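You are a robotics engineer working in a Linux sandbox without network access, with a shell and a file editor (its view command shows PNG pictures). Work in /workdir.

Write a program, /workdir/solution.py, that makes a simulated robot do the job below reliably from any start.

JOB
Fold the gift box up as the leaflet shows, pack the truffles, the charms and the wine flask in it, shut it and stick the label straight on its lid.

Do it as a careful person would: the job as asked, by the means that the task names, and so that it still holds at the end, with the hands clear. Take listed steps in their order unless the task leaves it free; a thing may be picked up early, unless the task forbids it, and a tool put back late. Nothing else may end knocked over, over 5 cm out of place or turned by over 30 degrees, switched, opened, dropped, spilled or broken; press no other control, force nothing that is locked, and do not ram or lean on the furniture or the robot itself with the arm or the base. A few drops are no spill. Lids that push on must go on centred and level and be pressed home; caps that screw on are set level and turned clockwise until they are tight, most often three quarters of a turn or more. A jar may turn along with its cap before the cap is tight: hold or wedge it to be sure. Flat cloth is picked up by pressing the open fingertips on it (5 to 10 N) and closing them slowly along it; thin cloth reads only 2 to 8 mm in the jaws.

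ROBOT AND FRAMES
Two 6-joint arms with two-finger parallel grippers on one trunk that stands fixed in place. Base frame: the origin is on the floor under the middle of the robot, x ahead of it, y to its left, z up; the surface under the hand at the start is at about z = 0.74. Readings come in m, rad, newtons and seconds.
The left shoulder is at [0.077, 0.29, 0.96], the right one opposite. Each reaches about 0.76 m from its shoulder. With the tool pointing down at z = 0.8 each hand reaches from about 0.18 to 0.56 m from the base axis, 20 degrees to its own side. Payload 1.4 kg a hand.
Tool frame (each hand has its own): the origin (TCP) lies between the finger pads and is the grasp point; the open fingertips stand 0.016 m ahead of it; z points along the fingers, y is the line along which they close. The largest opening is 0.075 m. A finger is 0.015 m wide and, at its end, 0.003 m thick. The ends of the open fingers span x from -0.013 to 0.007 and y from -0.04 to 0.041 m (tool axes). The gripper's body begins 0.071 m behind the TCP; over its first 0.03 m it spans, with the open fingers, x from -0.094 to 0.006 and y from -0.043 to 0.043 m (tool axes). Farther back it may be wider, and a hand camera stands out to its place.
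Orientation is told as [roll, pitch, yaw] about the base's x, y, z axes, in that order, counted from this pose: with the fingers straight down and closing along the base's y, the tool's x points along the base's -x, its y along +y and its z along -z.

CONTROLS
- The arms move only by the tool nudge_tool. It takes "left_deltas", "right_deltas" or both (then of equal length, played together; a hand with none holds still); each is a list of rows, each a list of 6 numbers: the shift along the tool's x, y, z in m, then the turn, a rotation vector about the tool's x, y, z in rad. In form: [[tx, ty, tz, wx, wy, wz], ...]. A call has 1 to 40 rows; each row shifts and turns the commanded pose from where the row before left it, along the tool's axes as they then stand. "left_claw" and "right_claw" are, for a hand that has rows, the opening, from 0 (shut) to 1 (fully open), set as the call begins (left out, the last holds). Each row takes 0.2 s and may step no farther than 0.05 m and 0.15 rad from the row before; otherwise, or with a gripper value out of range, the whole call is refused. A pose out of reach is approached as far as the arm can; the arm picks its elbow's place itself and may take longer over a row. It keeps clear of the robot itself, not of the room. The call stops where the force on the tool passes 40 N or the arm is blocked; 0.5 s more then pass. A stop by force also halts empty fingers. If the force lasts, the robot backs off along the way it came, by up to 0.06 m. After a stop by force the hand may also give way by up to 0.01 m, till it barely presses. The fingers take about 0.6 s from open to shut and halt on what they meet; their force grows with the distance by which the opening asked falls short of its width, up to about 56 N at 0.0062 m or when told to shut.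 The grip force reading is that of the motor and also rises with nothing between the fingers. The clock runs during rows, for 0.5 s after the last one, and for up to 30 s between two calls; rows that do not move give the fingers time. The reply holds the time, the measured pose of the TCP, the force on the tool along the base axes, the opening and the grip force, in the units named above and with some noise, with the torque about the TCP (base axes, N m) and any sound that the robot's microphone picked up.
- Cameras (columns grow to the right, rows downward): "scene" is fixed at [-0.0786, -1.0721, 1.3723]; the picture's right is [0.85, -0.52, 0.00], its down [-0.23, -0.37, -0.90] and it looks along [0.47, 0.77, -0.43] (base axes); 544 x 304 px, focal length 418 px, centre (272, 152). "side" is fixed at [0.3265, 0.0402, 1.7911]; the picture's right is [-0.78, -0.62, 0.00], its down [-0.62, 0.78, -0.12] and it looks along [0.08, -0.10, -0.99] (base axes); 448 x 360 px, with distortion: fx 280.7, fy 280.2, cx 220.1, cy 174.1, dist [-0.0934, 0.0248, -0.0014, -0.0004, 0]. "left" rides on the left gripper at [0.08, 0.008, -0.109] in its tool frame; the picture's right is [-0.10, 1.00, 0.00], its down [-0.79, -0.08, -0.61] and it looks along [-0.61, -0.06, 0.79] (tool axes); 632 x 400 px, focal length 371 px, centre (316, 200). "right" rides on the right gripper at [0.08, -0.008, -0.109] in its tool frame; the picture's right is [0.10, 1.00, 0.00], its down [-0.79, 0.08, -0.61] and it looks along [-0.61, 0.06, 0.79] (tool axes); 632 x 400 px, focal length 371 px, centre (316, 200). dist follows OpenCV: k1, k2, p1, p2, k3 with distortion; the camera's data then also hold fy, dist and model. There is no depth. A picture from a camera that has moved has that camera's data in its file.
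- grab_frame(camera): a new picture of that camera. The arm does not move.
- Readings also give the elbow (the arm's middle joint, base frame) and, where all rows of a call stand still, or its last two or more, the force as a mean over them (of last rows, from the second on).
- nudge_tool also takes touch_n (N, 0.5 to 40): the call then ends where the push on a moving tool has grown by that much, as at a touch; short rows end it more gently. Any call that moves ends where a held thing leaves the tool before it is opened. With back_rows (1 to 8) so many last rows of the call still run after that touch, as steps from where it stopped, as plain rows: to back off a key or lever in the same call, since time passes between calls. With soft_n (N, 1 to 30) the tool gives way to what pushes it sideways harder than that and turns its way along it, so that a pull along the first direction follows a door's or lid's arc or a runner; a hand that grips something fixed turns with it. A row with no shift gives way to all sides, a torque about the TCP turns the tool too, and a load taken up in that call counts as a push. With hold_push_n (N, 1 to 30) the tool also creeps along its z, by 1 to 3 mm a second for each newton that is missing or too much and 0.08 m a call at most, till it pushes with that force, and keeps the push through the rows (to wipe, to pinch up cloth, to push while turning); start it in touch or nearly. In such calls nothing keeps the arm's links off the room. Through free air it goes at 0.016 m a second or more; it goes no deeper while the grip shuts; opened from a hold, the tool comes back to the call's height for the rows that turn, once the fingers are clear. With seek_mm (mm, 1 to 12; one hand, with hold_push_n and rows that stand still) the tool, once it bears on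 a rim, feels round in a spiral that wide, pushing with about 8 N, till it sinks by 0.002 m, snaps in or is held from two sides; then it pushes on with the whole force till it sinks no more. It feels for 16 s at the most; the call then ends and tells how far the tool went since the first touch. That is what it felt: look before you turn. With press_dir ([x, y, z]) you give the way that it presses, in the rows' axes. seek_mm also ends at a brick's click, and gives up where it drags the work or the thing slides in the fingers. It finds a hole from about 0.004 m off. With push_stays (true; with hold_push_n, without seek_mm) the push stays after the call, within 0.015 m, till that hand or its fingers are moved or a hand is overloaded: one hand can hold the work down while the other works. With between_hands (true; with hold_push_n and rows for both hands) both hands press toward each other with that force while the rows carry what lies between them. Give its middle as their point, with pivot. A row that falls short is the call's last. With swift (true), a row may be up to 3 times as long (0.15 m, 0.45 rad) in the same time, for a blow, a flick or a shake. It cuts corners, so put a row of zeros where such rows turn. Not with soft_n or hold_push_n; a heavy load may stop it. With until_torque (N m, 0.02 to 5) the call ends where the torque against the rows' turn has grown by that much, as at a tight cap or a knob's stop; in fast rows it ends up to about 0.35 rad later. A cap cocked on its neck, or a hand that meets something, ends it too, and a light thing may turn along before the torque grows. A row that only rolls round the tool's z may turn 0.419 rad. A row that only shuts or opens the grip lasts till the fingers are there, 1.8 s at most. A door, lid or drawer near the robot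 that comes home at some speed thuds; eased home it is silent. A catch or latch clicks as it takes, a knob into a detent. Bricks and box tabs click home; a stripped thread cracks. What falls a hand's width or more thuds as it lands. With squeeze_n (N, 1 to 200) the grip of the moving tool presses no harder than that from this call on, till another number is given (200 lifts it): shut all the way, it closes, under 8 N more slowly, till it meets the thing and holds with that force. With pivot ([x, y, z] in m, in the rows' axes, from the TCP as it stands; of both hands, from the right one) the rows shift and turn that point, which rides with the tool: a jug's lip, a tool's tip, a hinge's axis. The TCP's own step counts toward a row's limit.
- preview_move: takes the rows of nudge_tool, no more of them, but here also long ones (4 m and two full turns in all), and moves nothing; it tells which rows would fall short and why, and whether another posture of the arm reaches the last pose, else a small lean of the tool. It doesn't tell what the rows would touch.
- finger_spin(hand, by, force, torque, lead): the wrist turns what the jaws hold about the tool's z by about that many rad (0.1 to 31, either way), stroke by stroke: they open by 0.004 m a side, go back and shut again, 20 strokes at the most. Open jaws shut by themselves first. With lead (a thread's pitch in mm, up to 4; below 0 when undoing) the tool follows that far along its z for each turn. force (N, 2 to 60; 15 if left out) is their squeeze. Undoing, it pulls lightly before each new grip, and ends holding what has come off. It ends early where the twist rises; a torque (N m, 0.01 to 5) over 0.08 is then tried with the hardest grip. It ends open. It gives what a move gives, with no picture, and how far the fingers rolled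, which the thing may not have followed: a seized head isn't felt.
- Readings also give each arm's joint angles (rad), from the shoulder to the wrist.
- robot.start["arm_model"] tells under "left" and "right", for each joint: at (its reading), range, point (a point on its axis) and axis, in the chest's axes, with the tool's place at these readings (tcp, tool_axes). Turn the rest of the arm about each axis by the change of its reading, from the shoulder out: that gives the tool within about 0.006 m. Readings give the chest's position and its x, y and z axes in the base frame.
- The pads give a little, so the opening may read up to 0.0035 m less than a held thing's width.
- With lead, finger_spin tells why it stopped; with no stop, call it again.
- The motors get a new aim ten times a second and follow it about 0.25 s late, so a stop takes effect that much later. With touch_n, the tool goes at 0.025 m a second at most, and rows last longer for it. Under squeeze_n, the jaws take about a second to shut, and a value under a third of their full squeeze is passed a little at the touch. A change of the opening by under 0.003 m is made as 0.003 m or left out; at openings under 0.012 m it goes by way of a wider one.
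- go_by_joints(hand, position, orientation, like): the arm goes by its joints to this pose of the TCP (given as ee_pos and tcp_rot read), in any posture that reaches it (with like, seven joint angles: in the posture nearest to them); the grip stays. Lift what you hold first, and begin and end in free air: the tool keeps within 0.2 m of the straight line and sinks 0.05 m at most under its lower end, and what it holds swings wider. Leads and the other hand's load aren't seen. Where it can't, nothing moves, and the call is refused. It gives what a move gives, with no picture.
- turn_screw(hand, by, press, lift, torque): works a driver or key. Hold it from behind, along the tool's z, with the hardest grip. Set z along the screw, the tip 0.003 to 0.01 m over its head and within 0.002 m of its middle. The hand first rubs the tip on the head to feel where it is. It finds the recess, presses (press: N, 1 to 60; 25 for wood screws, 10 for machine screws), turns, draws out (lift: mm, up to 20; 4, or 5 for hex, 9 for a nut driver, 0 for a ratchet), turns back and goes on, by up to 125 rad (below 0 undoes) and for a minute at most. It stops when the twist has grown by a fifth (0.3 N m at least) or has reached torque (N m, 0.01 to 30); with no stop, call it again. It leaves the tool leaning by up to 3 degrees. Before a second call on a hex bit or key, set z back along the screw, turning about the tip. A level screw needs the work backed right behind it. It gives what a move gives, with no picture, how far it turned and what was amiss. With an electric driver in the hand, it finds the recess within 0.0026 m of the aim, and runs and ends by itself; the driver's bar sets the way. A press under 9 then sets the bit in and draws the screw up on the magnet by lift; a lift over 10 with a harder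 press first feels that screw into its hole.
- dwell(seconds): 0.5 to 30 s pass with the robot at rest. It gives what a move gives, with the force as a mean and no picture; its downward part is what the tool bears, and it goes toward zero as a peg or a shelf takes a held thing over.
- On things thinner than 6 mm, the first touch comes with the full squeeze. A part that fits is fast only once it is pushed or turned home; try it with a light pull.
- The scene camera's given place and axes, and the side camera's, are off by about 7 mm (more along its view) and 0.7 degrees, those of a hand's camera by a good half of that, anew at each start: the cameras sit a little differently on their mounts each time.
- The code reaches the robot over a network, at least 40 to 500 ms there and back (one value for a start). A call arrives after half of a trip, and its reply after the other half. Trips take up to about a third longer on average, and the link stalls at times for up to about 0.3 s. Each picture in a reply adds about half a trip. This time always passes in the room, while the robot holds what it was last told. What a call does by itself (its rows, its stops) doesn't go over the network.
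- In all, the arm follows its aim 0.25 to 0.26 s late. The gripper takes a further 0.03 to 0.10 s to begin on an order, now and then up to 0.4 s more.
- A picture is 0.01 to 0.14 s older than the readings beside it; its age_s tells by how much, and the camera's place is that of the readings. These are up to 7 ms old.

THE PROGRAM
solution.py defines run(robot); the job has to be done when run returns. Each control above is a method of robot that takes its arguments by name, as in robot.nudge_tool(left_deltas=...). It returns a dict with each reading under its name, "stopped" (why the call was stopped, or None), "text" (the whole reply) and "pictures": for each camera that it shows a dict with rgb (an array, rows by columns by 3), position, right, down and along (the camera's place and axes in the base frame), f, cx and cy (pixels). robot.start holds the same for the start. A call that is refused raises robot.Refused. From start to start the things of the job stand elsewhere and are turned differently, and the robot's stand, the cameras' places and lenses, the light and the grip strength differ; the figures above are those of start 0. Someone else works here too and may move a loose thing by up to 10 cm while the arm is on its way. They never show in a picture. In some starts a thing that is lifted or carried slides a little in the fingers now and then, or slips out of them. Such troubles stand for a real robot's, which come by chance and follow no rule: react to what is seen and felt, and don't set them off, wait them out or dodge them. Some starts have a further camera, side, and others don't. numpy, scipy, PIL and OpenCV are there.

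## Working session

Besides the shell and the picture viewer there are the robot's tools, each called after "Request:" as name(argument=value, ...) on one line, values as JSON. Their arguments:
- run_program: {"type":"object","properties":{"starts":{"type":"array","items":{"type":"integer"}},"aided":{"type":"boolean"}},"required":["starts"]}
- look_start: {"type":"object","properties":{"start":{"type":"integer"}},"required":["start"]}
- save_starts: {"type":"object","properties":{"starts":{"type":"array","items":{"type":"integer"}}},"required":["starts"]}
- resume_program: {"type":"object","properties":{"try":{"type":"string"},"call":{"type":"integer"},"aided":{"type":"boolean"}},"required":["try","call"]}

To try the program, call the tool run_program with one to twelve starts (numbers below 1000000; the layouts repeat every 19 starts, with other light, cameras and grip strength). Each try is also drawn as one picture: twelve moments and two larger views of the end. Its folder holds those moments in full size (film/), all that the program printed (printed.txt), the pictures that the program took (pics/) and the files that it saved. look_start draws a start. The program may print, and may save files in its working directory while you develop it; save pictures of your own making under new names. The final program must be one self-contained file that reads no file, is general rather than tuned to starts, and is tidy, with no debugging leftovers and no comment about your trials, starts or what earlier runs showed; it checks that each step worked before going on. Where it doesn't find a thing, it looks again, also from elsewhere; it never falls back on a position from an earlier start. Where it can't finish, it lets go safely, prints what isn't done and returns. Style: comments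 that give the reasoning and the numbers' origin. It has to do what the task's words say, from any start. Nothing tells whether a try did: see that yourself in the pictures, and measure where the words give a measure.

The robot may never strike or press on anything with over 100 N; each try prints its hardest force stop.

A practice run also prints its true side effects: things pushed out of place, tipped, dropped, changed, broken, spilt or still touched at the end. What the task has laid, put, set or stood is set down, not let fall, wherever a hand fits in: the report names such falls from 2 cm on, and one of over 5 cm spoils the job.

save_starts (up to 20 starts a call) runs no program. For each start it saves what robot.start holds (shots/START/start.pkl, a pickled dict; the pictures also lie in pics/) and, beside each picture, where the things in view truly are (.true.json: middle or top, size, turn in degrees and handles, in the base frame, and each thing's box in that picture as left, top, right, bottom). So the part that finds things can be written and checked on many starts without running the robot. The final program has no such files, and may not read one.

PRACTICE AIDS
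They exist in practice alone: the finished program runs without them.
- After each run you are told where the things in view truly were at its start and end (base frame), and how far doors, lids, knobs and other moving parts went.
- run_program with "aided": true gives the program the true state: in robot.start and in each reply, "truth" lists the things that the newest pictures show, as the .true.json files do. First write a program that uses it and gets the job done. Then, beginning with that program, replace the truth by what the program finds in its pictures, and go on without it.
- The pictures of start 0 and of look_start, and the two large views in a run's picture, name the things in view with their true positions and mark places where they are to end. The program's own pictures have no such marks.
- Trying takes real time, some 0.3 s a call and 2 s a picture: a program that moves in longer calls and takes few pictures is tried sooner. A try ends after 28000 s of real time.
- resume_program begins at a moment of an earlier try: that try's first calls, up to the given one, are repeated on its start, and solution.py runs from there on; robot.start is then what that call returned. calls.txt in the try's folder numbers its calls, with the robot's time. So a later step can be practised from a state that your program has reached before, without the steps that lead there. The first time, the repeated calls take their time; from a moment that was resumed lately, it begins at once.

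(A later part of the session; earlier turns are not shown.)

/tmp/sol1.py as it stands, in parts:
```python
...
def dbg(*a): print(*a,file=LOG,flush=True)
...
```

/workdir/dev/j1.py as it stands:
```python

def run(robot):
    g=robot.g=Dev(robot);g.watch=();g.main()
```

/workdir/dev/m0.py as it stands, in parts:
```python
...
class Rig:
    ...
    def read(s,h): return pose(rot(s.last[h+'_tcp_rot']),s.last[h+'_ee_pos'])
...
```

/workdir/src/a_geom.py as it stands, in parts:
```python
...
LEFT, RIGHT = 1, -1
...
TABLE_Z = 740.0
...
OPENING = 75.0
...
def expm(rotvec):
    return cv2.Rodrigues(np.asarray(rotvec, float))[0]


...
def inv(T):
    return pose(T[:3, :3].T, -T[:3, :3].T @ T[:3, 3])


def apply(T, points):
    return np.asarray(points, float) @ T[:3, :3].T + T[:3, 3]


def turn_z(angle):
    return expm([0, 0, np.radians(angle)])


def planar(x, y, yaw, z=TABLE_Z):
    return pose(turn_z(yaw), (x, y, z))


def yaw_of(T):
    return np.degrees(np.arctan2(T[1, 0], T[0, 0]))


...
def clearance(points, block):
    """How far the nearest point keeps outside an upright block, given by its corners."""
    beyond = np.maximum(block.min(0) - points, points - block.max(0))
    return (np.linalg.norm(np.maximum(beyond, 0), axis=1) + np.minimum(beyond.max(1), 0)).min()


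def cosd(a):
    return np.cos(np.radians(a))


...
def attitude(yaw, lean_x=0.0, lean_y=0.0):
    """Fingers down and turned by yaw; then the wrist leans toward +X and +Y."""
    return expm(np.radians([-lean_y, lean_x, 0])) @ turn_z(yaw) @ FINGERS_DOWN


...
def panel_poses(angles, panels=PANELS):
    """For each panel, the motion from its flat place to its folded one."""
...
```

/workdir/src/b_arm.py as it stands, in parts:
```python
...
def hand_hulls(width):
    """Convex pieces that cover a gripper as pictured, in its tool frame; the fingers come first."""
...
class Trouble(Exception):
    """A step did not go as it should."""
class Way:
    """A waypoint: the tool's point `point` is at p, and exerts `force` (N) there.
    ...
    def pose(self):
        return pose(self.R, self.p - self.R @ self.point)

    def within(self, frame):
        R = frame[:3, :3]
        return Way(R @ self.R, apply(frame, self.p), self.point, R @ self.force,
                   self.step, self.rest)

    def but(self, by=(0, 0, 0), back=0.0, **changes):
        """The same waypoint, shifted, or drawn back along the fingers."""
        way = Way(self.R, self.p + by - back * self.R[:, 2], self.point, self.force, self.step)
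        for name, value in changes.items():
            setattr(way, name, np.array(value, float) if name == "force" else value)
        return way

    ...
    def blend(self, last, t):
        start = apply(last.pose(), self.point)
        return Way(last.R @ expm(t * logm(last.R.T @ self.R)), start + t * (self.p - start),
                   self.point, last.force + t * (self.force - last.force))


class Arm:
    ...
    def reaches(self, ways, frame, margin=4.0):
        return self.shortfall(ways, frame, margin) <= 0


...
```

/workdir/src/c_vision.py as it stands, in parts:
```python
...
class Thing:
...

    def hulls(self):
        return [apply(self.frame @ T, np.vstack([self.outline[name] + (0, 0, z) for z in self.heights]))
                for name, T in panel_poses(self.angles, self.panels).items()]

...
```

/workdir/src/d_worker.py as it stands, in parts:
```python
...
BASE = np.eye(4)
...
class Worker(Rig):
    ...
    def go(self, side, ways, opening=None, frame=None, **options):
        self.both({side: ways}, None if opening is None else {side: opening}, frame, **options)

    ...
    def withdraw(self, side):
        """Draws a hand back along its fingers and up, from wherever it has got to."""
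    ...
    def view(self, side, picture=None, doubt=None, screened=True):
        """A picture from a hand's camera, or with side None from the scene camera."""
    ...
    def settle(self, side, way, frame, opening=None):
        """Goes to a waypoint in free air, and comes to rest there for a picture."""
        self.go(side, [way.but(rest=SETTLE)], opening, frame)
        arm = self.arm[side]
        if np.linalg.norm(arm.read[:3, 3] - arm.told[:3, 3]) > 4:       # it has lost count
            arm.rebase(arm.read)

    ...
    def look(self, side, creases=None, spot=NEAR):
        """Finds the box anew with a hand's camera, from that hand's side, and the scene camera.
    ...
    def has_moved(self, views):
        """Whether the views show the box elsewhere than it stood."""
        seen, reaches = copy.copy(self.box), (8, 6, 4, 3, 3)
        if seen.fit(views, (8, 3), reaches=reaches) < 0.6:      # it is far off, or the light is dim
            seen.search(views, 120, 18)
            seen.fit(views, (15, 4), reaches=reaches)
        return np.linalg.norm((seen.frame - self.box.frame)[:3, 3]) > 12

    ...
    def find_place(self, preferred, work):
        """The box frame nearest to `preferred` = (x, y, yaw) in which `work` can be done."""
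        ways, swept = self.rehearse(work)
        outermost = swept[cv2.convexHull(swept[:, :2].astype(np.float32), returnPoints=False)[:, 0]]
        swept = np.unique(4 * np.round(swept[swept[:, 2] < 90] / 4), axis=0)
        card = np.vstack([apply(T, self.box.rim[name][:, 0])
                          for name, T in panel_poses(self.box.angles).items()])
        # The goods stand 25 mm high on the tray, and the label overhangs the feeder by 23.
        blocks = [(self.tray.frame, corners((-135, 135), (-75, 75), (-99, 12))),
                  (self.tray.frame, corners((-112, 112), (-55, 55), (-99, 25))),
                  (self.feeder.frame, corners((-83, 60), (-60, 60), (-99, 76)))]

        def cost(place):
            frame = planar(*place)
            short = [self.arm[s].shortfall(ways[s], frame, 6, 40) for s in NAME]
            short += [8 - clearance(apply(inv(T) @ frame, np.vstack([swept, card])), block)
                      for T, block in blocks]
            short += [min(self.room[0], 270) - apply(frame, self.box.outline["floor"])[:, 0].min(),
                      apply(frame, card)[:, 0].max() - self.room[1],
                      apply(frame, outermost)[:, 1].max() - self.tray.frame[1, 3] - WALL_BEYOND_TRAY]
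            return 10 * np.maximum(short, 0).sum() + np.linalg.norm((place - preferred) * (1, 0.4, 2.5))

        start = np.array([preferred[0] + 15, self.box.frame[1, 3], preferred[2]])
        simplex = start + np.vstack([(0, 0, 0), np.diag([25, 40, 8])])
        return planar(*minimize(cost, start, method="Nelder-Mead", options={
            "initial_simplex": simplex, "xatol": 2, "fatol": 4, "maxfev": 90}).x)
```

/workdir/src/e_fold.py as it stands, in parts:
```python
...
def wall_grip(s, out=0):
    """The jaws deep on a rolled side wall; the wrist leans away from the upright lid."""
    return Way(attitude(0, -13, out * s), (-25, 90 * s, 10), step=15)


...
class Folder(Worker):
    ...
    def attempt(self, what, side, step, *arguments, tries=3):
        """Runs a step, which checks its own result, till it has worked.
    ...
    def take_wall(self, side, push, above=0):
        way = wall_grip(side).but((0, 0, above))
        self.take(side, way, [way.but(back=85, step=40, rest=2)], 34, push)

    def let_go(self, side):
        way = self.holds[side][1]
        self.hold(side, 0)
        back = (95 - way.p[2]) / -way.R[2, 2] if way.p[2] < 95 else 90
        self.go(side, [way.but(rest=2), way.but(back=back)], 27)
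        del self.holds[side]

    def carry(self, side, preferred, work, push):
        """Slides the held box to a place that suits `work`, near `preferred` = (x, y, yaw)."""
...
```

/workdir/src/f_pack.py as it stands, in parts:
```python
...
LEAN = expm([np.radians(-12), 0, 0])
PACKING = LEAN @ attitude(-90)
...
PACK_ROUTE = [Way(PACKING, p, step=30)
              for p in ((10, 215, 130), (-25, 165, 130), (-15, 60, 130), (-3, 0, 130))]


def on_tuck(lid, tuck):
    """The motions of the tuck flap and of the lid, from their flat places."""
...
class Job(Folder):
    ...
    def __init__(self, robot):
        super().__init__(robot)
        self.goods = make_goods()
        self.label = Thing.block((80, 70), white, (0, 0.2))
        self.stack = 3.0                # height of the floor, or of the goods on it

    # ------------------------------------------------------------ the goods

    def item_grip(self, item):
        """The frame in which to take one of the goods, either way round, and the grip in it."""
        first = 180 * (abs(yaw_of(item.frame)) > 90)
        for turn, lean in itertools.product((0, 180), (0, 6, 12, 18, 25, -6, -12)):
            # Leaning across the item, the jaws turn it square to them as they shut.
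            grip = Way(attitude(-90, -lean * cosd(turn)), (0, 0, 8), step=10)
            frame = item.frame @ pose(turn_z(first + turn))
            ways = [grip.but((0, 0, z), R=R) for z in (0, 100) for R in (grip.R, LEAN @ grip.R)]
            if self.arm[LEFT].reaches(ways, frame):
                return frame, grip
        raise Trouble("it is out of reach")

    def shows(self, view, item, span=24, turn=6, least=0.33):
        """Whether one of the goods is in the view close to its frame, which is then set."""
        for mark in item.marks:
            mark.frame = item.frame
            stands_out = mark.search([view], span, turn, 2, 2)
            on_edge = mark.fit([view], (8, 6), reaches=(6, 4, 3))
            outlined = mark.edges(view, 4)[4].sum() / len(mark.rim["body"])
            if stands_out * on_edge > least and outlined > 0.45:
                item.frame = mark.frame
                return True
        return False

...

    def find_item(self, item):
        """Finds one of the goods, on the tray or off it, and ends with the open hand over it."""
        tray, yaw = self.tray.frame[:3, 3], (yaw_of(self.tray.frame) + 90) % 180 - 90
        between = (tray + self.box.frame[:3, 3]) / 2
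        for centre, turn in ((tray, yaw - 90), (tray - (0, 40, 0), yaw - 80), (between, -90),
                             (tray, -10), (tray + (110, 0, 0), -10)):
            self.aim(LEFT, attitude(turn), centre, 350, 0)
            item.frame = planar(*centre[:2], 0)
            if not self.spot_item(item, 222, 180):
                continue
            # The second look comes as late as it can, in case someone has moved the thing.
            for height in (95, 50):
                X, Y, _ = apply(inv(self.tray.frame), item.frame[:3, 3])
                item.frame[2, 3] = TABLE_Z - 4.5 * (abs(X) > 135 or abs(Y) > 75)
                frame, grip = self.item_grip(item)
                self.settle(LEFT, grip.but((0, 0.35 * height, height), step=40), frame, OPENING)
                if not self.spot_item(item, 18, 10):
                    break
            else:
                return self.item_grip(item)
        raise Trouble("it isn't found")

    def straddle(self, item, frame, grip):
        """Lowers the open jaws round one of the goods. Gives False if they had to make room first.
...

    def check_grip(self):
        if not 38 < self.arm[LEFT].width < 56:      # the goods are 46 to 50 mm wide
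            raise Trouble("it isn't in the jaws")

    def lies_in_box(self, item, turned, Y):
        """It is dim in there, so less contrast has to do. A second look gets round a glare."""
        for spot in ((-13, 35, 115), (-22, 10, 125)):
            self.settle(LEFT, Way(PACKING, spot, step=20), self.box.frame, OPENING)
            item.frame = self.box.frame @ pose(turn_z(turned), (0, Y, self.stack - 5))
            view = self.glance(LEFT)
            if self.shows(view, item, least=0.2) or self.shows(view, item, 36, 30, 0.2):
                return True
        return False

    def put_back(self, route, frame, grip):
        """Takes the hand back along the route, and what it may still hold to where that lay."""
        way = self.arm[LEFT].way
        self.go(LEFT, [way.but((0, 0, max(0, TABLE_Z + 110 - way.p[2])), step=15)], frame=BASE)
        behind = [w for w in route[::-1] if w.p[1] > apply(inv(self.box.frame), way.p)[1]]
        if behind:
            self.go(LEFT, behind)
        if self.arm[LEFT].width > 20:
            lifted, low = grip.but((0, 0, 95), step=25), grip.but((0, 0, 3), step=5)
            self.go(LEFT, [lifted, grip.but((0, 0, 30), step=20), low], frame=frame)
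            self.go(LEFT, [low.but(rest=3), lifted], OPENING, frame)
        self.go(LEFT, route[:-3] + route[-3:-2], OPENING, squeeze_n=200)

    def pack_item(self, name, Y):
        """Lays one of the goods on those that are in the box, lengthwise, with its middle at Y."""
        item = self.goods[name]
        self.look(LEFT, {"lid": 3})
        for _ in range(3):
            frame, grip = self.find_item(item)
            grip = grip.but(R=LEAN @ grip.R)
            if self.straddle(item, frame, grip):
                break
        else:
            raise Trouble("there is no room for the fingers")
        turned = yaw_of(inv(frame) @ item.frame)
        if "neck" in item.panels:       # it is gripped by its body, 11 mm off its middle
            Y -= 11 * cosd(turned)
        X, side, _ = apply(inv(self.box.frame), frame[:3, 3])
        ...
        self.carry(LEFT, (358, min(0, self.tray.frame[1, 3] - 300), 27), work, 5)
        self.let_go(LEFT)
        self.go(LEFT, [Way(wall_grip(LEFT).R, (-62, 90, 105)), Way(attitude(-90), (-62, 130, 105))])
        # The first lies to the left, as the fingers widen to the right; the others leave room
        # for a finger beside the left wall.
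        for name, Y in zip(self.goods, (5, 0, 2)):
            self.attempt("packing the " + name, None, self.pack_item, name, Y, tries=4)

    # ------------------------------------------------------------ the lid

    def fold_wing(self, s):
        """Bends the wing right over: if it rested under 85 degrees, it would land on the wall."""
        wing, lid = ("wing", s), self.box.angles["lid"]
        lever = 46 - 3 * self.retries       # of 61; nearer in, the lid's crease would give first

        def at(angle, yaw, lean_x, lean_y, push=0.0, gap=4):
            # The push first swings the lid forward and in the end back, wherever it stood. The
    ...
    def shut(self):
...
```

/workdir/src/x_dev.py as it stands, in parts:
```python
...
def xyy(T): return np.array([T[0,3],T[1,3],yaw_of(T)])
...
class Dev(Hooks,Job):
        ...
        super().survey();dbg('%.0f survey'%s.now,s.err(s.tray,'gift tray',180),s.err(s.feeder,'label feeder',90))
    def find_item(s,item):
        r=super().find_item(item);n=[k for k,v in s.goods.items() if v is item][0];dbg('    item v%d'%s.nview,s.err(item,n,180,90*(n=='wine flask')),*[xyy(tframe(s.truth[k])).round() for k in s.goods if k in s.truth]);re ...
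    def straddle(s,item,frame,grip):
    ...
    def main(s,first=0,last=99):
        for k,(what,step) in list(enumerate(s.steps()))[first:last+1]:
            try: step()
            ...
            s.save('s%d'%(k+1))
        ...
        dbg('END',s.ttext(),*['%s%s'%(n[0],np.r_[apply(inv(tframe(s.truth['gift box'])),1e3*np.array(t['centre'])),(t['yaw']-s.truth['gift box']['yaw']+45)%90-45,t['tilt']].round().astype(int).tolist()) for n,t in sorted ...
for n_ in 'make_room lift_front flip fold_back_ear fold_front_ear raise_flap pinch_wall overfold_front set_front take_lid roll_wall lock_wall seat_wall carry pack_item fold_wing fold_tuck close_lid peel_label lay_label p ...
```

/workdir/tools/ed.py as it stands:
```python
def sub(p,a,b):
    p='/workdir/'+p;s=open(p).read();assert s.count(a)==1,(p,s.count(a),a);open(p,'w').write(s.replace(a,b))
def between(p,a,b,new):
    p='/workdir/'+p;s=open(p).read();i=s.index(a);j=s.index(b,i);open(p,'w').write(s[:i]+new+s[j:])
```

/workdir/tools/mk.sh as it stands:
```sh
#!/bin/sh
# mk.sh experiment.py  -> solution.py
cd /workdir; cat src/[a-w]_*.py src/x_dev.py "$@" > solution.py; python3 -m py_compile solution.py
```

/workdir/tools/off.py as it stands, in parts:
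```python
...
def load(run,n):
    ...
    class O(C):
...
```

```bash
cd /workdir && cp -r src old/src_v2 && tools/py - <<'E'
from ed import *
import re
f='src/f_pack.py'
s=open(f).read()
sub(f,'''              for p in ((10, 215, 130), (-25, 165, 130), (-15, 60, 130), (-3, 0, 130))]
''','''              for p in ((10, 215, 130), (-25, 165, 130), (-15, 60, 130), (-3, 0, 130))]
# On its way to the left wall, the hand turns where the lid's wing isn't.
TO_WALL = [Way(attitude(-90), (-62, 130, 105)), Way(wall_grip(LEFT).R, (-62, 90, 105))]
''')
sub(f,'''        self.stack = 3.0                # height of the floor, or of the goods on it
''','''        self.stack = 3.0                # height of the floor, or of the goods on it
        self.vacated = None             # a free place for one of the goods, clear of the box
''')
a=s.index('    def item_grip(self, item):'); b=s.index('    def shows(')
sub(f,s[a:b],'''    def item_grip(self, place):
        """The frame in which to take one of the goods, either way round, and the grip in it."""
        first = 180 * (abs(yaw_of(place)) > 90)
        for turn, lean in itertools.product((0, 180), (0, 6, 12, 18, 25, -6, -12)):
            # Leaning across the item, the jaws turn it square to them as they shut.
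            grip = Way(attitude(-90, -lean * cosd(turn)), (0, 0, 8), step=10)
            frame = place @ pose(turn_z(first + turn))
            ways = [grip.but((0, 0, z), R=R) for z in (0, 100) for R in (grip.R, LEAN @ grip.R)]
            if self.arm[LEFT].reaches(ways, frame):
                return frame, grip
        raise Trouble("it is out of reach")

    def route_from(self, frame):
        """The waypoints from over a place of the goods to over the box."""
        X, Y, _ = apply(inv(self.box.frame), frame[:3, 3])
        return ([Way(PACKING, (X, 215, 120), step=30)] if X > 10 and Y < 215 else []) + PACK_ROUTE

    def room_for_hand(self, frame, grip):
        """How far the hand keeps off the box, on its way down to one of the goods and up again."""
        ways = [grip.but((0, 0.35 * z, z)) for z in (95, 50)]
        ways += [grip.but((0, 0, z), R=LEAN @ grip.R) for z in (0, 95)]
        ways = [self.arm[LEFT].way] + [way.within(frame) for way in ways]
        ways.append(self.route_from(frame)[0].within(self.box.frame))
        card = apply(self.box.frame, self.box.rim_points())
        return min(clearance(apply(inv(way.blend(last, t).pose()), card), hull)
                   for last, way in zip(ways, ways[1:]) for t in (0.25, 0.5, 0.75, 1)
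                   for hull in hand_hulls(OPENING))

''')
sub(f,'''                frame, grip = self.item_grip(item)
                self.settle(''','''                frame, grip = self.item_grip(item.frame)
                if self.room_for_hand(frame, grip) < 0:
                    raise Trouble("it lies too near the box")
                self.settle(''')
sub(f,"                return self.item_grip(item)\n","                return self.item_grip(item.frame)\n")
s=open(f).read()
a=s.index('    def check_grip(self):'); b=s.index('    def lies_in_box(')
sub(f,s[a:b],'''    def get_round(self, item):
        """Ends with the open jaws round one of the goods; gives the grip and its frame."""
        for _ in range(3):
            frame, grip = self.find_item(item)
            grip = grip.but(R=LEAN @ grip.R)
            if self.straddle(item, frame, grip):
                return frame, grip
        raise Trouble("there is no room for the fingers")

    def grips_item(self):
        return 38 < self.arm[LEFT].width < 56       # the goods are 46 to 50 mm wide

    def check_grip(self):
        if not self.grips_item():
            raise Trouble("it isn't in the jaws")

    def lift_item(self, frame, grip):
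        self.go(LEFT, [grip.but(rest=5)], 0, frame, squeeze_n=30)
        self.check_grip()
        self.go(LEFT, [grip.but((0, 0, 12), step=6), grip.but((0, 0, 95), step=25)], frame=frame)
        self.check_grip()

''')
s=open(f).read()
a=s.index('    def put_back(self'); b=s.index('    # ------------------------------------------------------------ the lid')
sub(f,s[a:b],'''    def put_back(self):
        """Takes the hand back along the route, and what it may still hold to the place last vacated."""
        (frame, grip), way = self.item_grip(self.vacated), self.arm[LEFT].way
        route, grip = self.route_from(frame), grip.but(R=LEAN @ grip.R)
        self.go(LEFT, [way.but((0, 0, max(0, TABLE_Z + 110 - way.p[2])), step=15)], frame=BASE)
        behind = [w for w in route[::-1] if w.p[1] > apply(inv(self.box.frame), way.p)[1]]
        if behind:
            self.go(LEFT, behind)
        if self.arm[LEFT].width > 20:
            lifted = grip.but((0, 0, 95), step=25)
            self.go(LEFT, [lifted, grip.but((0, 0, 30), step=20)], frame=frame)
            with contextlib.suppress(Trouble):      # stopped by force, it is down already
                self.go(LEFT, [grip.but((0, 0, 3), step=5)], frame=frame)
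            self.go(LEFT, [self.arm[LEFT].way.but(rest=3), lifted.within(frame)], OPENING, BASE)
        self.go(LEFT, route[:-2], OPENING, squeeze_n=200)

    def take_box(self):
        """Takes the open box by its left wall, high enough to pass over the goods' ends."""
        self.look(LEFT, {"lid": 3})
        self.go(LEFT, TO_WALL)
        self.take_wall(LEFT, 8, above=16)

    def leave_box(self):
        self.let_go(LEFT)
        self.go(LEFT, TO_WALL[::-1])

    def bring_box(self):
        """Slides the held box to where it is packed, and lets go of it."""

        def work(job):
            job.let_go(LEFT)
            job.go(LEFT, PACK_ROUTE + [PACK_ROUTE[-1].but((0, 0, -125))])

        # Turned to the left, the upright lid is out of the way of the left wrist. Its wing
        # stands 145 mm out, and over the tray the gripper's body reaches 95 mm toward it.
        self.carry(LEFT, (358, min(0, self.tray.frame[1, 3] - 300), 27), work, 5)
        self.leave_box()
        self.look(LEFT, {"lid": 3})

    def retrieve(self, item):
        """Lays one of the goods back that lies beside the box. The box makes way meanwhile."""

        def lay_back():
            frame, grip = self.get_round(item)
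            try:
                self.lift_item(frame, grip)
            finally:
                self.put_back()

        self.withdraw(LEFT)
        self.take_box()
        self.carry(LEFT, (365, self.box.frame[1, 3] - 120, 10), lambda job: job.leave_box(), 5)
        self.leave_box()
        self.attempt("laying it back", None, lay_back, tries=2)
        self.take_box()
        self.bring_box()

    def lay_in(self, item, frame, grip, Y):
        """Carries one of the goods into the box. Gives False if it slipped out over the box."""
        route, laid = self.route_from(frame), Way(PACKING, (0, Y, self.stack + 2.5), step=4)
        above = laid.but((-4, 0, 98 - self.stack), step=25)
        self.lift_item(frame, grip)
        self.go(LEFT, route[:-3] + [route[-3].but(rest=3)])
        self.check_grip()
        if self.has_moved([self.view(None)]):
            raise Trouble("the box has been moved")
        self.go(LEFT, [route[-2], above.but(rest=3)])
        if self.arm[LEFT].width < 20:
            return False
        self.go(LEFT, [laid.but((0, 0, 10), step=20), laid.but(force=(0, 0, -3), rest=1)])
        self.go(LEFT, [laid.but(rest=3), above.but((4, 0, 0), step=20)], 57, squeeze_n=200)
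        return True

    def pack_item(self, name, Y):
        """Lays one of the goods on those that are in the box, lengthwise, with its middle at Y."""
        item = self.goods[name]
        if self.grips_item():       # an earlier try was stopped with it in the jaws
            self.put_back()
        self.look(LEFT, {"lid": 3})
        if not self.arm[LEFT].reaches(PACK_ROUTE, self.box.frame, -5):
            self.take_box()
            self.bring_box()
        try:
            frame, grip = self.get_round(item)
        except Trouble:     # it may have fallen where the box hides it, or the lid bars the hand
            self.retrieve(item)
            frame, grip = self.get_round(item)
        self.vacated, turned = item.frame, yaw_of(inv(frame) @ item.frame)
        if "neck" in item.panels:       # it is gripped by its body, 11 mm off its middle
            Y -= 11 * cosd(turned)
        try:
            set_down = self.lay_in(item, frame, grip, Y)
        except Trouble:
            self.put_back()
            raise
        inside = self.lies_in_box(item, turned, Y)
        self.go(LEFT, PACK_ROUTE[-2:-4:-1], squeeze_n=200)
        # What was set down between the walls is inside, seen or not, unless the box has been moved.
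        if not inside and (not set_down or self.has_moved([self.view(None)])):
            raise Trouble("it isn't in the box")
        self.stack += item.heights[1] - 4

    def pack(self):
        self.vacated = self.tray.frame      # the first of the goods lies in its middle
        self.bring_box()
        # The first lies to the left, as the fingers widen to the right; the others leave room
        # for a finger beside the left wall.
        for name, Y in zip(self.goods, (5, 0, 2)):
            self.attempt("packing the " + name, None, self.pack_item, name, Y, tries=4)

''')
sub(f,'''        self.look(LEFT, {"lid": 3})
        self.go(LEFT, [Way(attitude(-90), (-62, 130, 105)), Way(wall_grip(LEFT).R, (-62, 90, 105))])
        self.take_wall(LEFT, 8, above=16)       # the fingertip stays over the truffles' end
''','''        self.take_box()
''')
sub('src/d_worker.py','''        card = np.vstack([apply(T, self.box.rim[name][:, 0])
                          for name, T in panel_poses(self.box.angles).items()])
''','''        card = self.box.rim_points()
''')
sub('src/c_vision.py','''    def hulls(self):
''','''    def rim_points(self):
        """Points along the edges of all its panels, in its own frame."""
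        return np.vstack([apply(T, self.rim[name][:, 0])
                          for name, T in panel_poses(self.angles, self.panels).items()])

    def hulls(self):
''')
E
sed -n 140,153p src/c_vision.py; cat tools/off.py | sed -n 1,9p; sed -n 20,26p tools/off.py; awk 'length>104' src/[a-g]_*.py
```

```text
        self.frame, self.angles = planar(0, 0, 0), {}
        self.marks = [self]             # what it is known by, seen from near
        self.outline, self.rim, self.inside = {}, {}, {}
        for name, (_, _, _, outline) in panels.items():
            points = self.outline[name] = np.c_[outline, np.zeros(len(outline))]
            rim = []
            for a, b in zip(points, np.roll(points, -1, 0)):
                length = np.linalg.norm(b - a)
                along = (b - a) / length
                out = np.cross(along, (0, 0, 1))
                out *= np.sign(out @ (a - points.mean(0)))
                rim += [(a + u * along, along, out) for u in np.arange(2.5, length - 1, 4)]
            self.rim[name] = np.array(rim)
            low, high = points.min(0), points.max(0)
"""offline access to saved views: from off import *"""
import sys,os,glob,json,time
os.makedirs('/tmp/fake',exist_ok=True);os.chdir('/tmp/fake')
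exec(''.join(open(f).read() for f in sorted(glob.glob('/workdir/src/[a-x]_*.py'))));os.chdir('/workdir')
def load(run,n):
    d=undump(glob.glob(f'/workdir/runs/{run}*')[0]+'/view%03d.pkl'%n,globals());C=globals().get('Job',Worker)
    class O(C):
        tang=Hooks.tang;ttext=Hooks.ttext
    g=O.__new__(O);g.__dict__.update(d['state']);g.pic=dict(d['pic'],rgb=cv2.imdecode(d['pic']['rgb'],1));g.side=d['side'];g.tag=d['tag'];return g
def st(f):
    g=Job.__new__(Job);g.__dict__.update(undump(glob.glob('/workdir/runs/'+f+'.pkl')[0],globals()));g.truth=getattr(g,'truth',{});return g
```

```bash
cd /workdir && cat > /tmp/room.py <<'E'
from off import *
import re
out=[]
for r in sorted(glob.glob('runs/157_*')+glob.glob('runs/151_*')+glob.glob('runs/144_*')+glob.glob('runs/142_*')):
    t=open(r+'/dbg.txt').read();o=[]
    for m in re.finditer(r'item v(\d+) (\w+)',t):
        n=int(m[1]);name={'ffles':'truffles','harms':'charms','flask':'wine flask'}.get(m[2])
        if not name: continue
        try: g0=load(r[5:],n-2);g=load(r[5:],n)
        except Exception as e: continue
        if g0.arm[1].width>5: continue
        it=g.goods[name];f,gr=g0.item_grip(it.frame)
        o.append('%.0f%s'%(g0.room_for_hand(f,gr),'' if g0.arm[1].reaches(PACK_ROUTE,g0.box.frame,-5) else '!'))
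    out.append(r[5:8]+r[-3:]+':'+','.join(o))
print(' '.join(out))
E
tools/py /tmp/room.py
```

```text
142250:33,33,33 142251:33,33,95 142252:33,70,33 142253:33,33,144 142254:33,33,33 142257:33,33,60 142259:33,33,33,33 142260:33,33,33,33 142261:33,33,33 142263:33,33,33 144246:33,33,33 144247:33,33,128 144248:33,33,33 144249:33,33,33,33 144255:33,33,143 144256: 144258:33,33,33 144262:33,33,62 144264:33,30,33 144265:33,33,33 151256:33,33,92 151266:33,33,127 151269:33,33,33 151271:33,71,33 151273: 151276:33,33,33,63 151278:33,33,33 151280:33,33,33 151281:33,33,58 151283: 157267:33,33,33 157268:33,33,33 157270:33,33,105 157272:33,33,144 157273:33,33,33 157274:33,33,133 157275:33,33,91 157277:33,33,33 157279:33,33,33 157283:32,27,152
```

```bash
cd /workdir && cat > /tmp/room2.py <<'E'
from off import *
import re
r=glob.glob('runs/157_start272')[0];t=open(r+'/dbg.txt').read();n=int(re.findall(r'item v(\d+) flask',t)[0]);g=load(r[5:],n-2)
print(xyy(g.box.frame),xyy(g.tray.frame),n);print(re.findall(r'c(\d+) pack_item',t))
for Y in (120,160,200,240):
    o=[]
    for X in (-60,-20,20,60):
        for yaw in (-27,20,70,-80):
            try: f,gr=g.item_grip(g.box.frame@pose(turn_z(yaw),(X,Y,-4.5)));o.append('%4.0f'%g.room_for_hand(f,gr))
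            except Trouble: o.append('   -')
        o.append('|')
    print(Y,*o)
E
tools/py /tmp/room2.py; tools/mk.sh dev/j1.py && timeout 500 python3 tools/fake.py 5 2>&1 | tail -5 | cut -c1-200; grep -h "pack_item\|SAVED s[56]" runs/157_start*/dbg.txt | cut -c1-40 | head -12; for r in runs/157_*; do echo -n "$r "; grep -m1 "item v" $r/dbg.txt | cut -c40-120; done
```

```text
[361.9   0.3  26.6] [461.9 305.2   5.4] 72
['244', '264', '284']
120   -8    -    -    - |   -9   -9   -6  -21 |  -13  -22  -22  -19 |  -24  -31  -27  -25 |
160   -5    -    -    - |   -5   -7    -   -5 |  -10  -22  -22  -22 |  -22  -26  -22  -22 |
200    1    -    -    - |   10    -    -    - |   -0   -9  -16   -0 |  -22  -22  -10   -7 |
240    -    -    -    - |   27    -    -    - |   18   28    -   16 |    7   14   15   21 |
5 t=795 330,-63,6 335,-105,0 330,-1,0 330,50,0 358,-38,27 370,9,20  
     
SAVED s5 call 250 t=650
706 c255 pack_item truffles  | B~89 F=90
749 c275 pack_item charms  | B~89 F=90 b
792 c295 pack_item wine flask  | B~89 F=
SAVED s6 call 315 t=792
SAVED s5 call 235 t=514
562 c240 pack_item truffles  | B~89 F=90
597 c260 pack_item charms  | B~89 F=90 b
632 c280 pack_item wine flask  | B~89 F=
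SAVED s6 call 300 t=632
SAVED s5 call 261 t=568
616 c266 pack_item truffles  | B~89 F~90
runs/157_start267 68.0 289.0   8.0] [284.0 277.0   8.0] [453.0 300.0  97.0]
runs/157_start268 471.0 390.0   8.0] [387.0 378.0   8.0] [555.0 403.0  98.0]
runs/157_start270 27.0 178.0  -7.0] [343.0 188.0  -7.0] [511.0 166.0  83.0]
runs/157_start272 5.0 302.0   5.0] [381.0 294.0   5.0] [550.0 309.0  95.0]
runs/157_start273 88.0 352.0 164.0] [470.0 328.0 164.0] [ 307.0  376.0 -106.0]
runs/157_start274 67.0 291.0   3.0] [383.0 287.0   3.0] [552.0 296.0  93.0]
runs/157_start275 419.0 245.0  -4.0] [335.0 251.0  -4.0] [504.0 239.0  86.0]
runs/157_start277 23.0 360.0  -8.0] [339.0 372.0  -8.0] [507.0 347.0  82.0]
runs/157_start279 23.0 322.0  17.0] [342.0 297.0  17.0] [505.0 347.0 107.0]
runs/157_start283 63.0 224.0  20.0] [383.0 196.0  20.0] [543.0 253.0 110.0]
```

```bash
cd /workdir && sed -n 158,176p src/b_arm.py; cat > /tmp/room3.py <<'E'
from off import *
import re
r=glob.glob('runs/157_start272')[0];t=open(r+'/dbg.txt').read();n=int(re.findall(r'item v(\d+) flask',t)[0]);g=load(r[5:],n-2)
A=g.arm[1];print('room',g.room)
def cands(place):
    first=180*(abs(yaw_of(place))>90)
    for along,turn,lean in itertools.product((12,0,-12,22),(0,180),(0,6,12,18,25,-6,-12)):
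        frame=place@pose(turn_z(first+turn));R=attitude(-90,-lean*cosd(turn));L=expm([np.radians(-along),0,0])
        if A.reaches([Way(L@R,(0,0,z)) for z in (8,108)],frame): return '%d/%d/%d'%(along,turn//180,lean)
    return '-'
for y in (120,180,240):
    for x in (230,250,270):
        o=[]
        for yaw in (0,45,89,-89,-45):
            try: g.item_grip(planar(x,y,yaw));a='ok'
            except Trouble: a='NO'
            o.append('%s %-9s'%(a,cands(planar(x,y,yaw))))
        print(x,y,*o)
E
tools/py /tmp/room3.py
```

```text
    def shortfall(self, ways, frame, margin=4.0, width=OPENING):
        """By about how many mm the waypoints are out of reach, or too near the robot's body.

        `margin` is the degrees that each joint is to have to spare.
        """
        q, (low, high), worst = self.chain.at, self.chain.range.T, 0.0
        for way in ways:
            way = way.within(frame)
            q, miss = self.chain.inverse(pose(None, -self.stand) @ way.pose(), q)
            both = np.array([q, self.aimed(way, q)])
            spare = np.degrees(np.minimum(both - low, high - both).min())
            hand = apply(self.chain.forward(both[1])[0], hand_points(width))
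            near = min(clearance(hand, block) for block in BODY)
            worst = max(worst, miss - 0.5 + 3 * max(margin - spare, 0), 8 - near)
        return worst

    def reaches(self, ways, frame, margin=4.0):
        return self.shortfall(ways, frame, margin) <= 0

room [np.float64(277.6306569745076), np.float64(753.6771572757748)]
230 120 ok 12/0/0    NO 0/0/0     NO 0/0/0     NO 0/1/0     NO 0/1/0    
250 120 ok 12/0/0    NO 0/0/0     NO 0/0/0     NO 0/1/0     ok 12/0/-6  
270 120 ok 12/0/0    ok 12/0/-6   NO 0/0/0     NO 0/1/0     ok 12/0/0   
230 180 ok 12/0/0    NO 0/0/0     NO 0/0/0     NO 0/1/0     NO 0/1/0    
250 180 ok 12/0/0    NO 0/0/0     NO 0/0/0     NO 0/1/0     ok 12/0/-6  
270 180 ok 12/0/0    ok 12/0/-6   NO 0/0/0     NO 0/1/0     ok 12/0/0   
230 240 ok 12/0/0    NO 0/0/0     NO 0/0/0     NO 0/1/0     NO 0/1/0    
250 240 ok 12/0/0    NO 0/0/0     NO 0/0/0     NO 0/1/0     ok 12/1/-12 
270 240 ok 12/0/0    ok 12/0/-6   NO 0/0/0     NO 0/1/0     ok 12/1/0   
```

```bash
cd /workdir && tools/py - <<'E'
from ed import *
f='src/f_pack.py'
sub(f,'''    def item_grip(self, place):
        """The frame in which to take one of the goods, either way round, and the grip in it."""
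        first = 180 * (abs(yaw_of(place)) > 90)
        for turn, lean in itertools.product((0, 180), (0, 6, 12, 18, 25, -6, -12)):
            # Leaning across the item, the jaws turn it square to them as they shut.
            grip = Way(attitude(-90, -lean * cosd(turn)), (0, 0, 8), step=10)
            frame = place @ pose(turn_z(first + turn))
            ways = [grip.but((0, 0, z), R=R) for z in (0, 100) for R in (grip.R, LEAN @ grip.R)]
''','''    def item_grip(self, place, lean):
        """The frame in which to take one of the goods, either way round, and the grip in it.

        The hand looks at it in that attitude, and then takes it with the further `lean`.
        """
        first = 180 * (abs(yaw_of(place)) > 90)
        for turn, across in itertools.product((0, 180), (0, 6, 12, 18, 25, -6, -12)):
            # Leaning across the item, the jaws turn it square to them as they shut.
            grip = Way(attitude(-90, -across * cosd(turn)), (0, 0, 8), step=10)
            frame = place @ pose(turn_z(first + turn))
            ways = [grip.but((0, 0, z), R=R) for z in (0, 100) for R in (grip.R, lean @ grip.R)]
''')
sub(f,"def room_for_hand(self, frame, grip):","def room_for_hand(self, frame, grip, lean):")
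sub(f,"ways += [grip.but((0, 0, z), R=LEAN @ grip.R) for z in (0, 95)]","ways += [grip.but((0, 0, z), R=lean @ grip.R) for z in (0, 95)]")
sub(f,"def find_item(self, item):","def find_item(self, item, lean):")
sub(f,'''self.item_grip(item.frame)
                if self.room_for_hand(frame, grip) < 0:''','''self.item_grip(item.frame, lean)
                if self.room_for_hand(frame, grip, lean) < 0:''')
sub(f,"return self.item_grip(item.frame)\n","return self.item_grip(item.frame, lean)\n")
sub(f,"def get_round(self, item):","def get_round(self, item, lean=LEAN):")
sub(f,'''self.find_item(item)
            grip = grip.but(R=LEAN @ grip.R)''','''self.find_item(item, lean)
            grip = grip.but(R=lean @ grip.R)''')
sub(f,"def put_back(self):","def put_back(self, lean=LEAN):")
sub(f,'''self.item_grip(self.vacated), self.arm[LEFT].way
        route, grip = self.route_from(frame), grip.but(R=LEAN @ grip.R)''','''self.item_grip(self.vacated, lean), self.arm[LEFT].way
        route, grip = self.route_from(frame), grip.but(R=lean @ grip.R)''')
sub(f,'''        def lay_back():
            frame, grip = self.get_round(item)
            try:
                self.lift_item(frame, grip)
            finally:
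                self.put_back()
''','''        def lay_back(lean):
            frame, grip = self.get_round(item, lean)
            try:
                self.lift_item(frame, grip)
            finally:
                self.put_back(lean)
''')
sub(f,'''        self.attempt("laying it back", None, lay_back, tries=2)
''','''        # Without its lean, the hand can take it whichever way it lies, close to the robot too.
        self.attempt("laying it back", None, lay_back, np.eye(3), tries=2)
''')
sub('src/x_dev.py','''def find_item(s,item):
        r=super().find_item(item)''','''def find_item(s,item,lean):
        r=super().find_item(item,lean)''')
sub('src/x_dev.py',"carry pack_item","carry retrieve put_back pack_item")
E
awk 'length>104' src/[a-g]_*.py
cat > dev/p1.py <<'E'

DROP={'272':('157_start272',284,(-25,150,130),0),'270':('157_start270',0,(5,205,130),0),'283':('157_start283',0,(-25,165,130),70)}
def fake_slip(g,spot,turn):
    def lay_in(item,frame,grip,Y):
        del g.lay_in;g.lift_item(frame,grip)
        w=Way(turn_z(turn)@PACKING,spot,step=30)
        g.go(LEFT,g.route_from(frame)[:-3]+[w]);g.go(LEFT,[w.but(rest=4)],60);g.go(LEFT,[w.but(rest=3)],0);dbg('DROPPED');g.check_grip()
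    g.lay_in=lay_in
def run(robot):
    g=robot.g=Dev(robot);g.watch=()
    if not g.main(0,4): return
    x=g.tray.frame[0,3];k=int(abs(x)*7)%4
    spot,turn=[((-25,150,130),0),((5,205,130),35),((-25,165,130),60),((-25,128,130),0)][k]
    which=list(g.goods)[int(abs(x)*11)%3];dbg('PLAN',which,spot,turn);pi=g.pack_item
    def pack_item(name,Y):
        if name==which and not hasattr(g,'did'): g.did=1;fake_slip(g,spot,turn)
        return Dev.pack_item(g,name,Y)
    g.pack_item=pack_item
    st=g.state
    g.state=lambda:{k:v for k,v in st().items() if not callable(v)}
    g.main(5,99)
E
tools/mk.sh dev/p1.py && timeout 500 python3 tools/fake.py 5 2>&1 | tail -5 | cut -c1-200; tail -12 /tmp/fake/dbg.txt | cut -c1-150
```

```text
5 t=826 330,-63,6 335,-105,0 330,-1,0 330,50,0 358,-38,27 370,9,20  
     
    look R v-1 q1.00  e(-22.7 84.7 y42.9) ro+90 rt+90 lfe+90 rbe+90 rfe+90 ri+90 B+89 F+89 lt+90 sh [0.0 0.0 0.0]
    label v0 label e(0.0 0.0 y0.0) sh [0.0 0.0 0.0]
744 c276 peel_label  |  box(393 -76 y-23 t0)
     aimed [ 0.0  0.0 -0.0] v0 0
771 c286 lay_label  |  box(393 -76 y-23 t0)
    look R v-1 q1.00  e(-22.7 84.7 y42.9) ro+90 rt+90 lfe+90 rbe+90 rfe+90 ri+90 B+89 F+89 lt+90 sh [0.0 0.0 0.0]
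    onlid v0 [ 0.0  0.0 -0.0] true [ 140.8 -393.2   51.0]
817 c293 press_label  |  box(393 -76 y-23 t0)
    look R v-1 q1.00  e(-22.7 84.7 y42.9) ro+90 rt+90 lfe+90 rbe+90 rfe+90 ri+90 B+89 F+89 lt+90 sh [0.0 0.0 0.0]
    onlid v0 [ 0.0  0.0 -0.0] true [ 140.8 -393.2   51.0]
SAVED s8 call 306 t=821
END  box(393 -76 y-23 t0) c[-67, 331, 13, 19, 0] l[141, -393, 75, -39, 0] t[-148, 304, 13, 19, 0] w[-227, 277, 15, 19, 0]
```

```bash
cd /workdir && grep -A8 "PLAN" /tmp/fake/dbg.txt | cut -c1-120 | head -5; grep -A4 DROPPED /tmp/fake/dbg.txt | cut -c1-120
```

```text
PLAN wine flask (-25, 150, 130) 0
425 c167 carry L   |  box(393 -76 y-23 t0)
    look L v-1 q1.00  e(-34.8 37.7 y50.1) ro+90 rt+90 lfe+90 rbe+90 rfe+90 ri+90 B+89 F+89 lt+90 sh [0.0 0.0 0.0]
    look L v-1 q1.00  e(-34.8 37.7 y50.1) ro+90 rt+90 lfe+90 rbe+90 rfe+90 ri+90 B+89 F+89 lt+90 sh [0.0 0.0 0.0]
    item v0 ffles e(0.0 0.0 y0.0) [376.0 262.0 176.0] [461.0 255.0 176.0] [292.0 268.0 -94.0]
DROPPED
530 c209 put_back  |  box(393 -76 y-23 t0)
530 c199 pack_item wine flask  TROUBLE it isn't in the jaws |  box(393 -76 y-23 t0)
    look L v-1 q1.00  e(-34.8 37.7 y50.1) ro+90 rt+90 lfe+90 rbe+90 rfe+90 ri+90 B+89 F+89 lt+90 sh [0.0 0.0 0.0]
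    item v0 flask e(0.0 0.0 y0.0) [376.0 262.0 176.0] [461.0 255.0 176.0] [292.0 268.0 -94.0]
```

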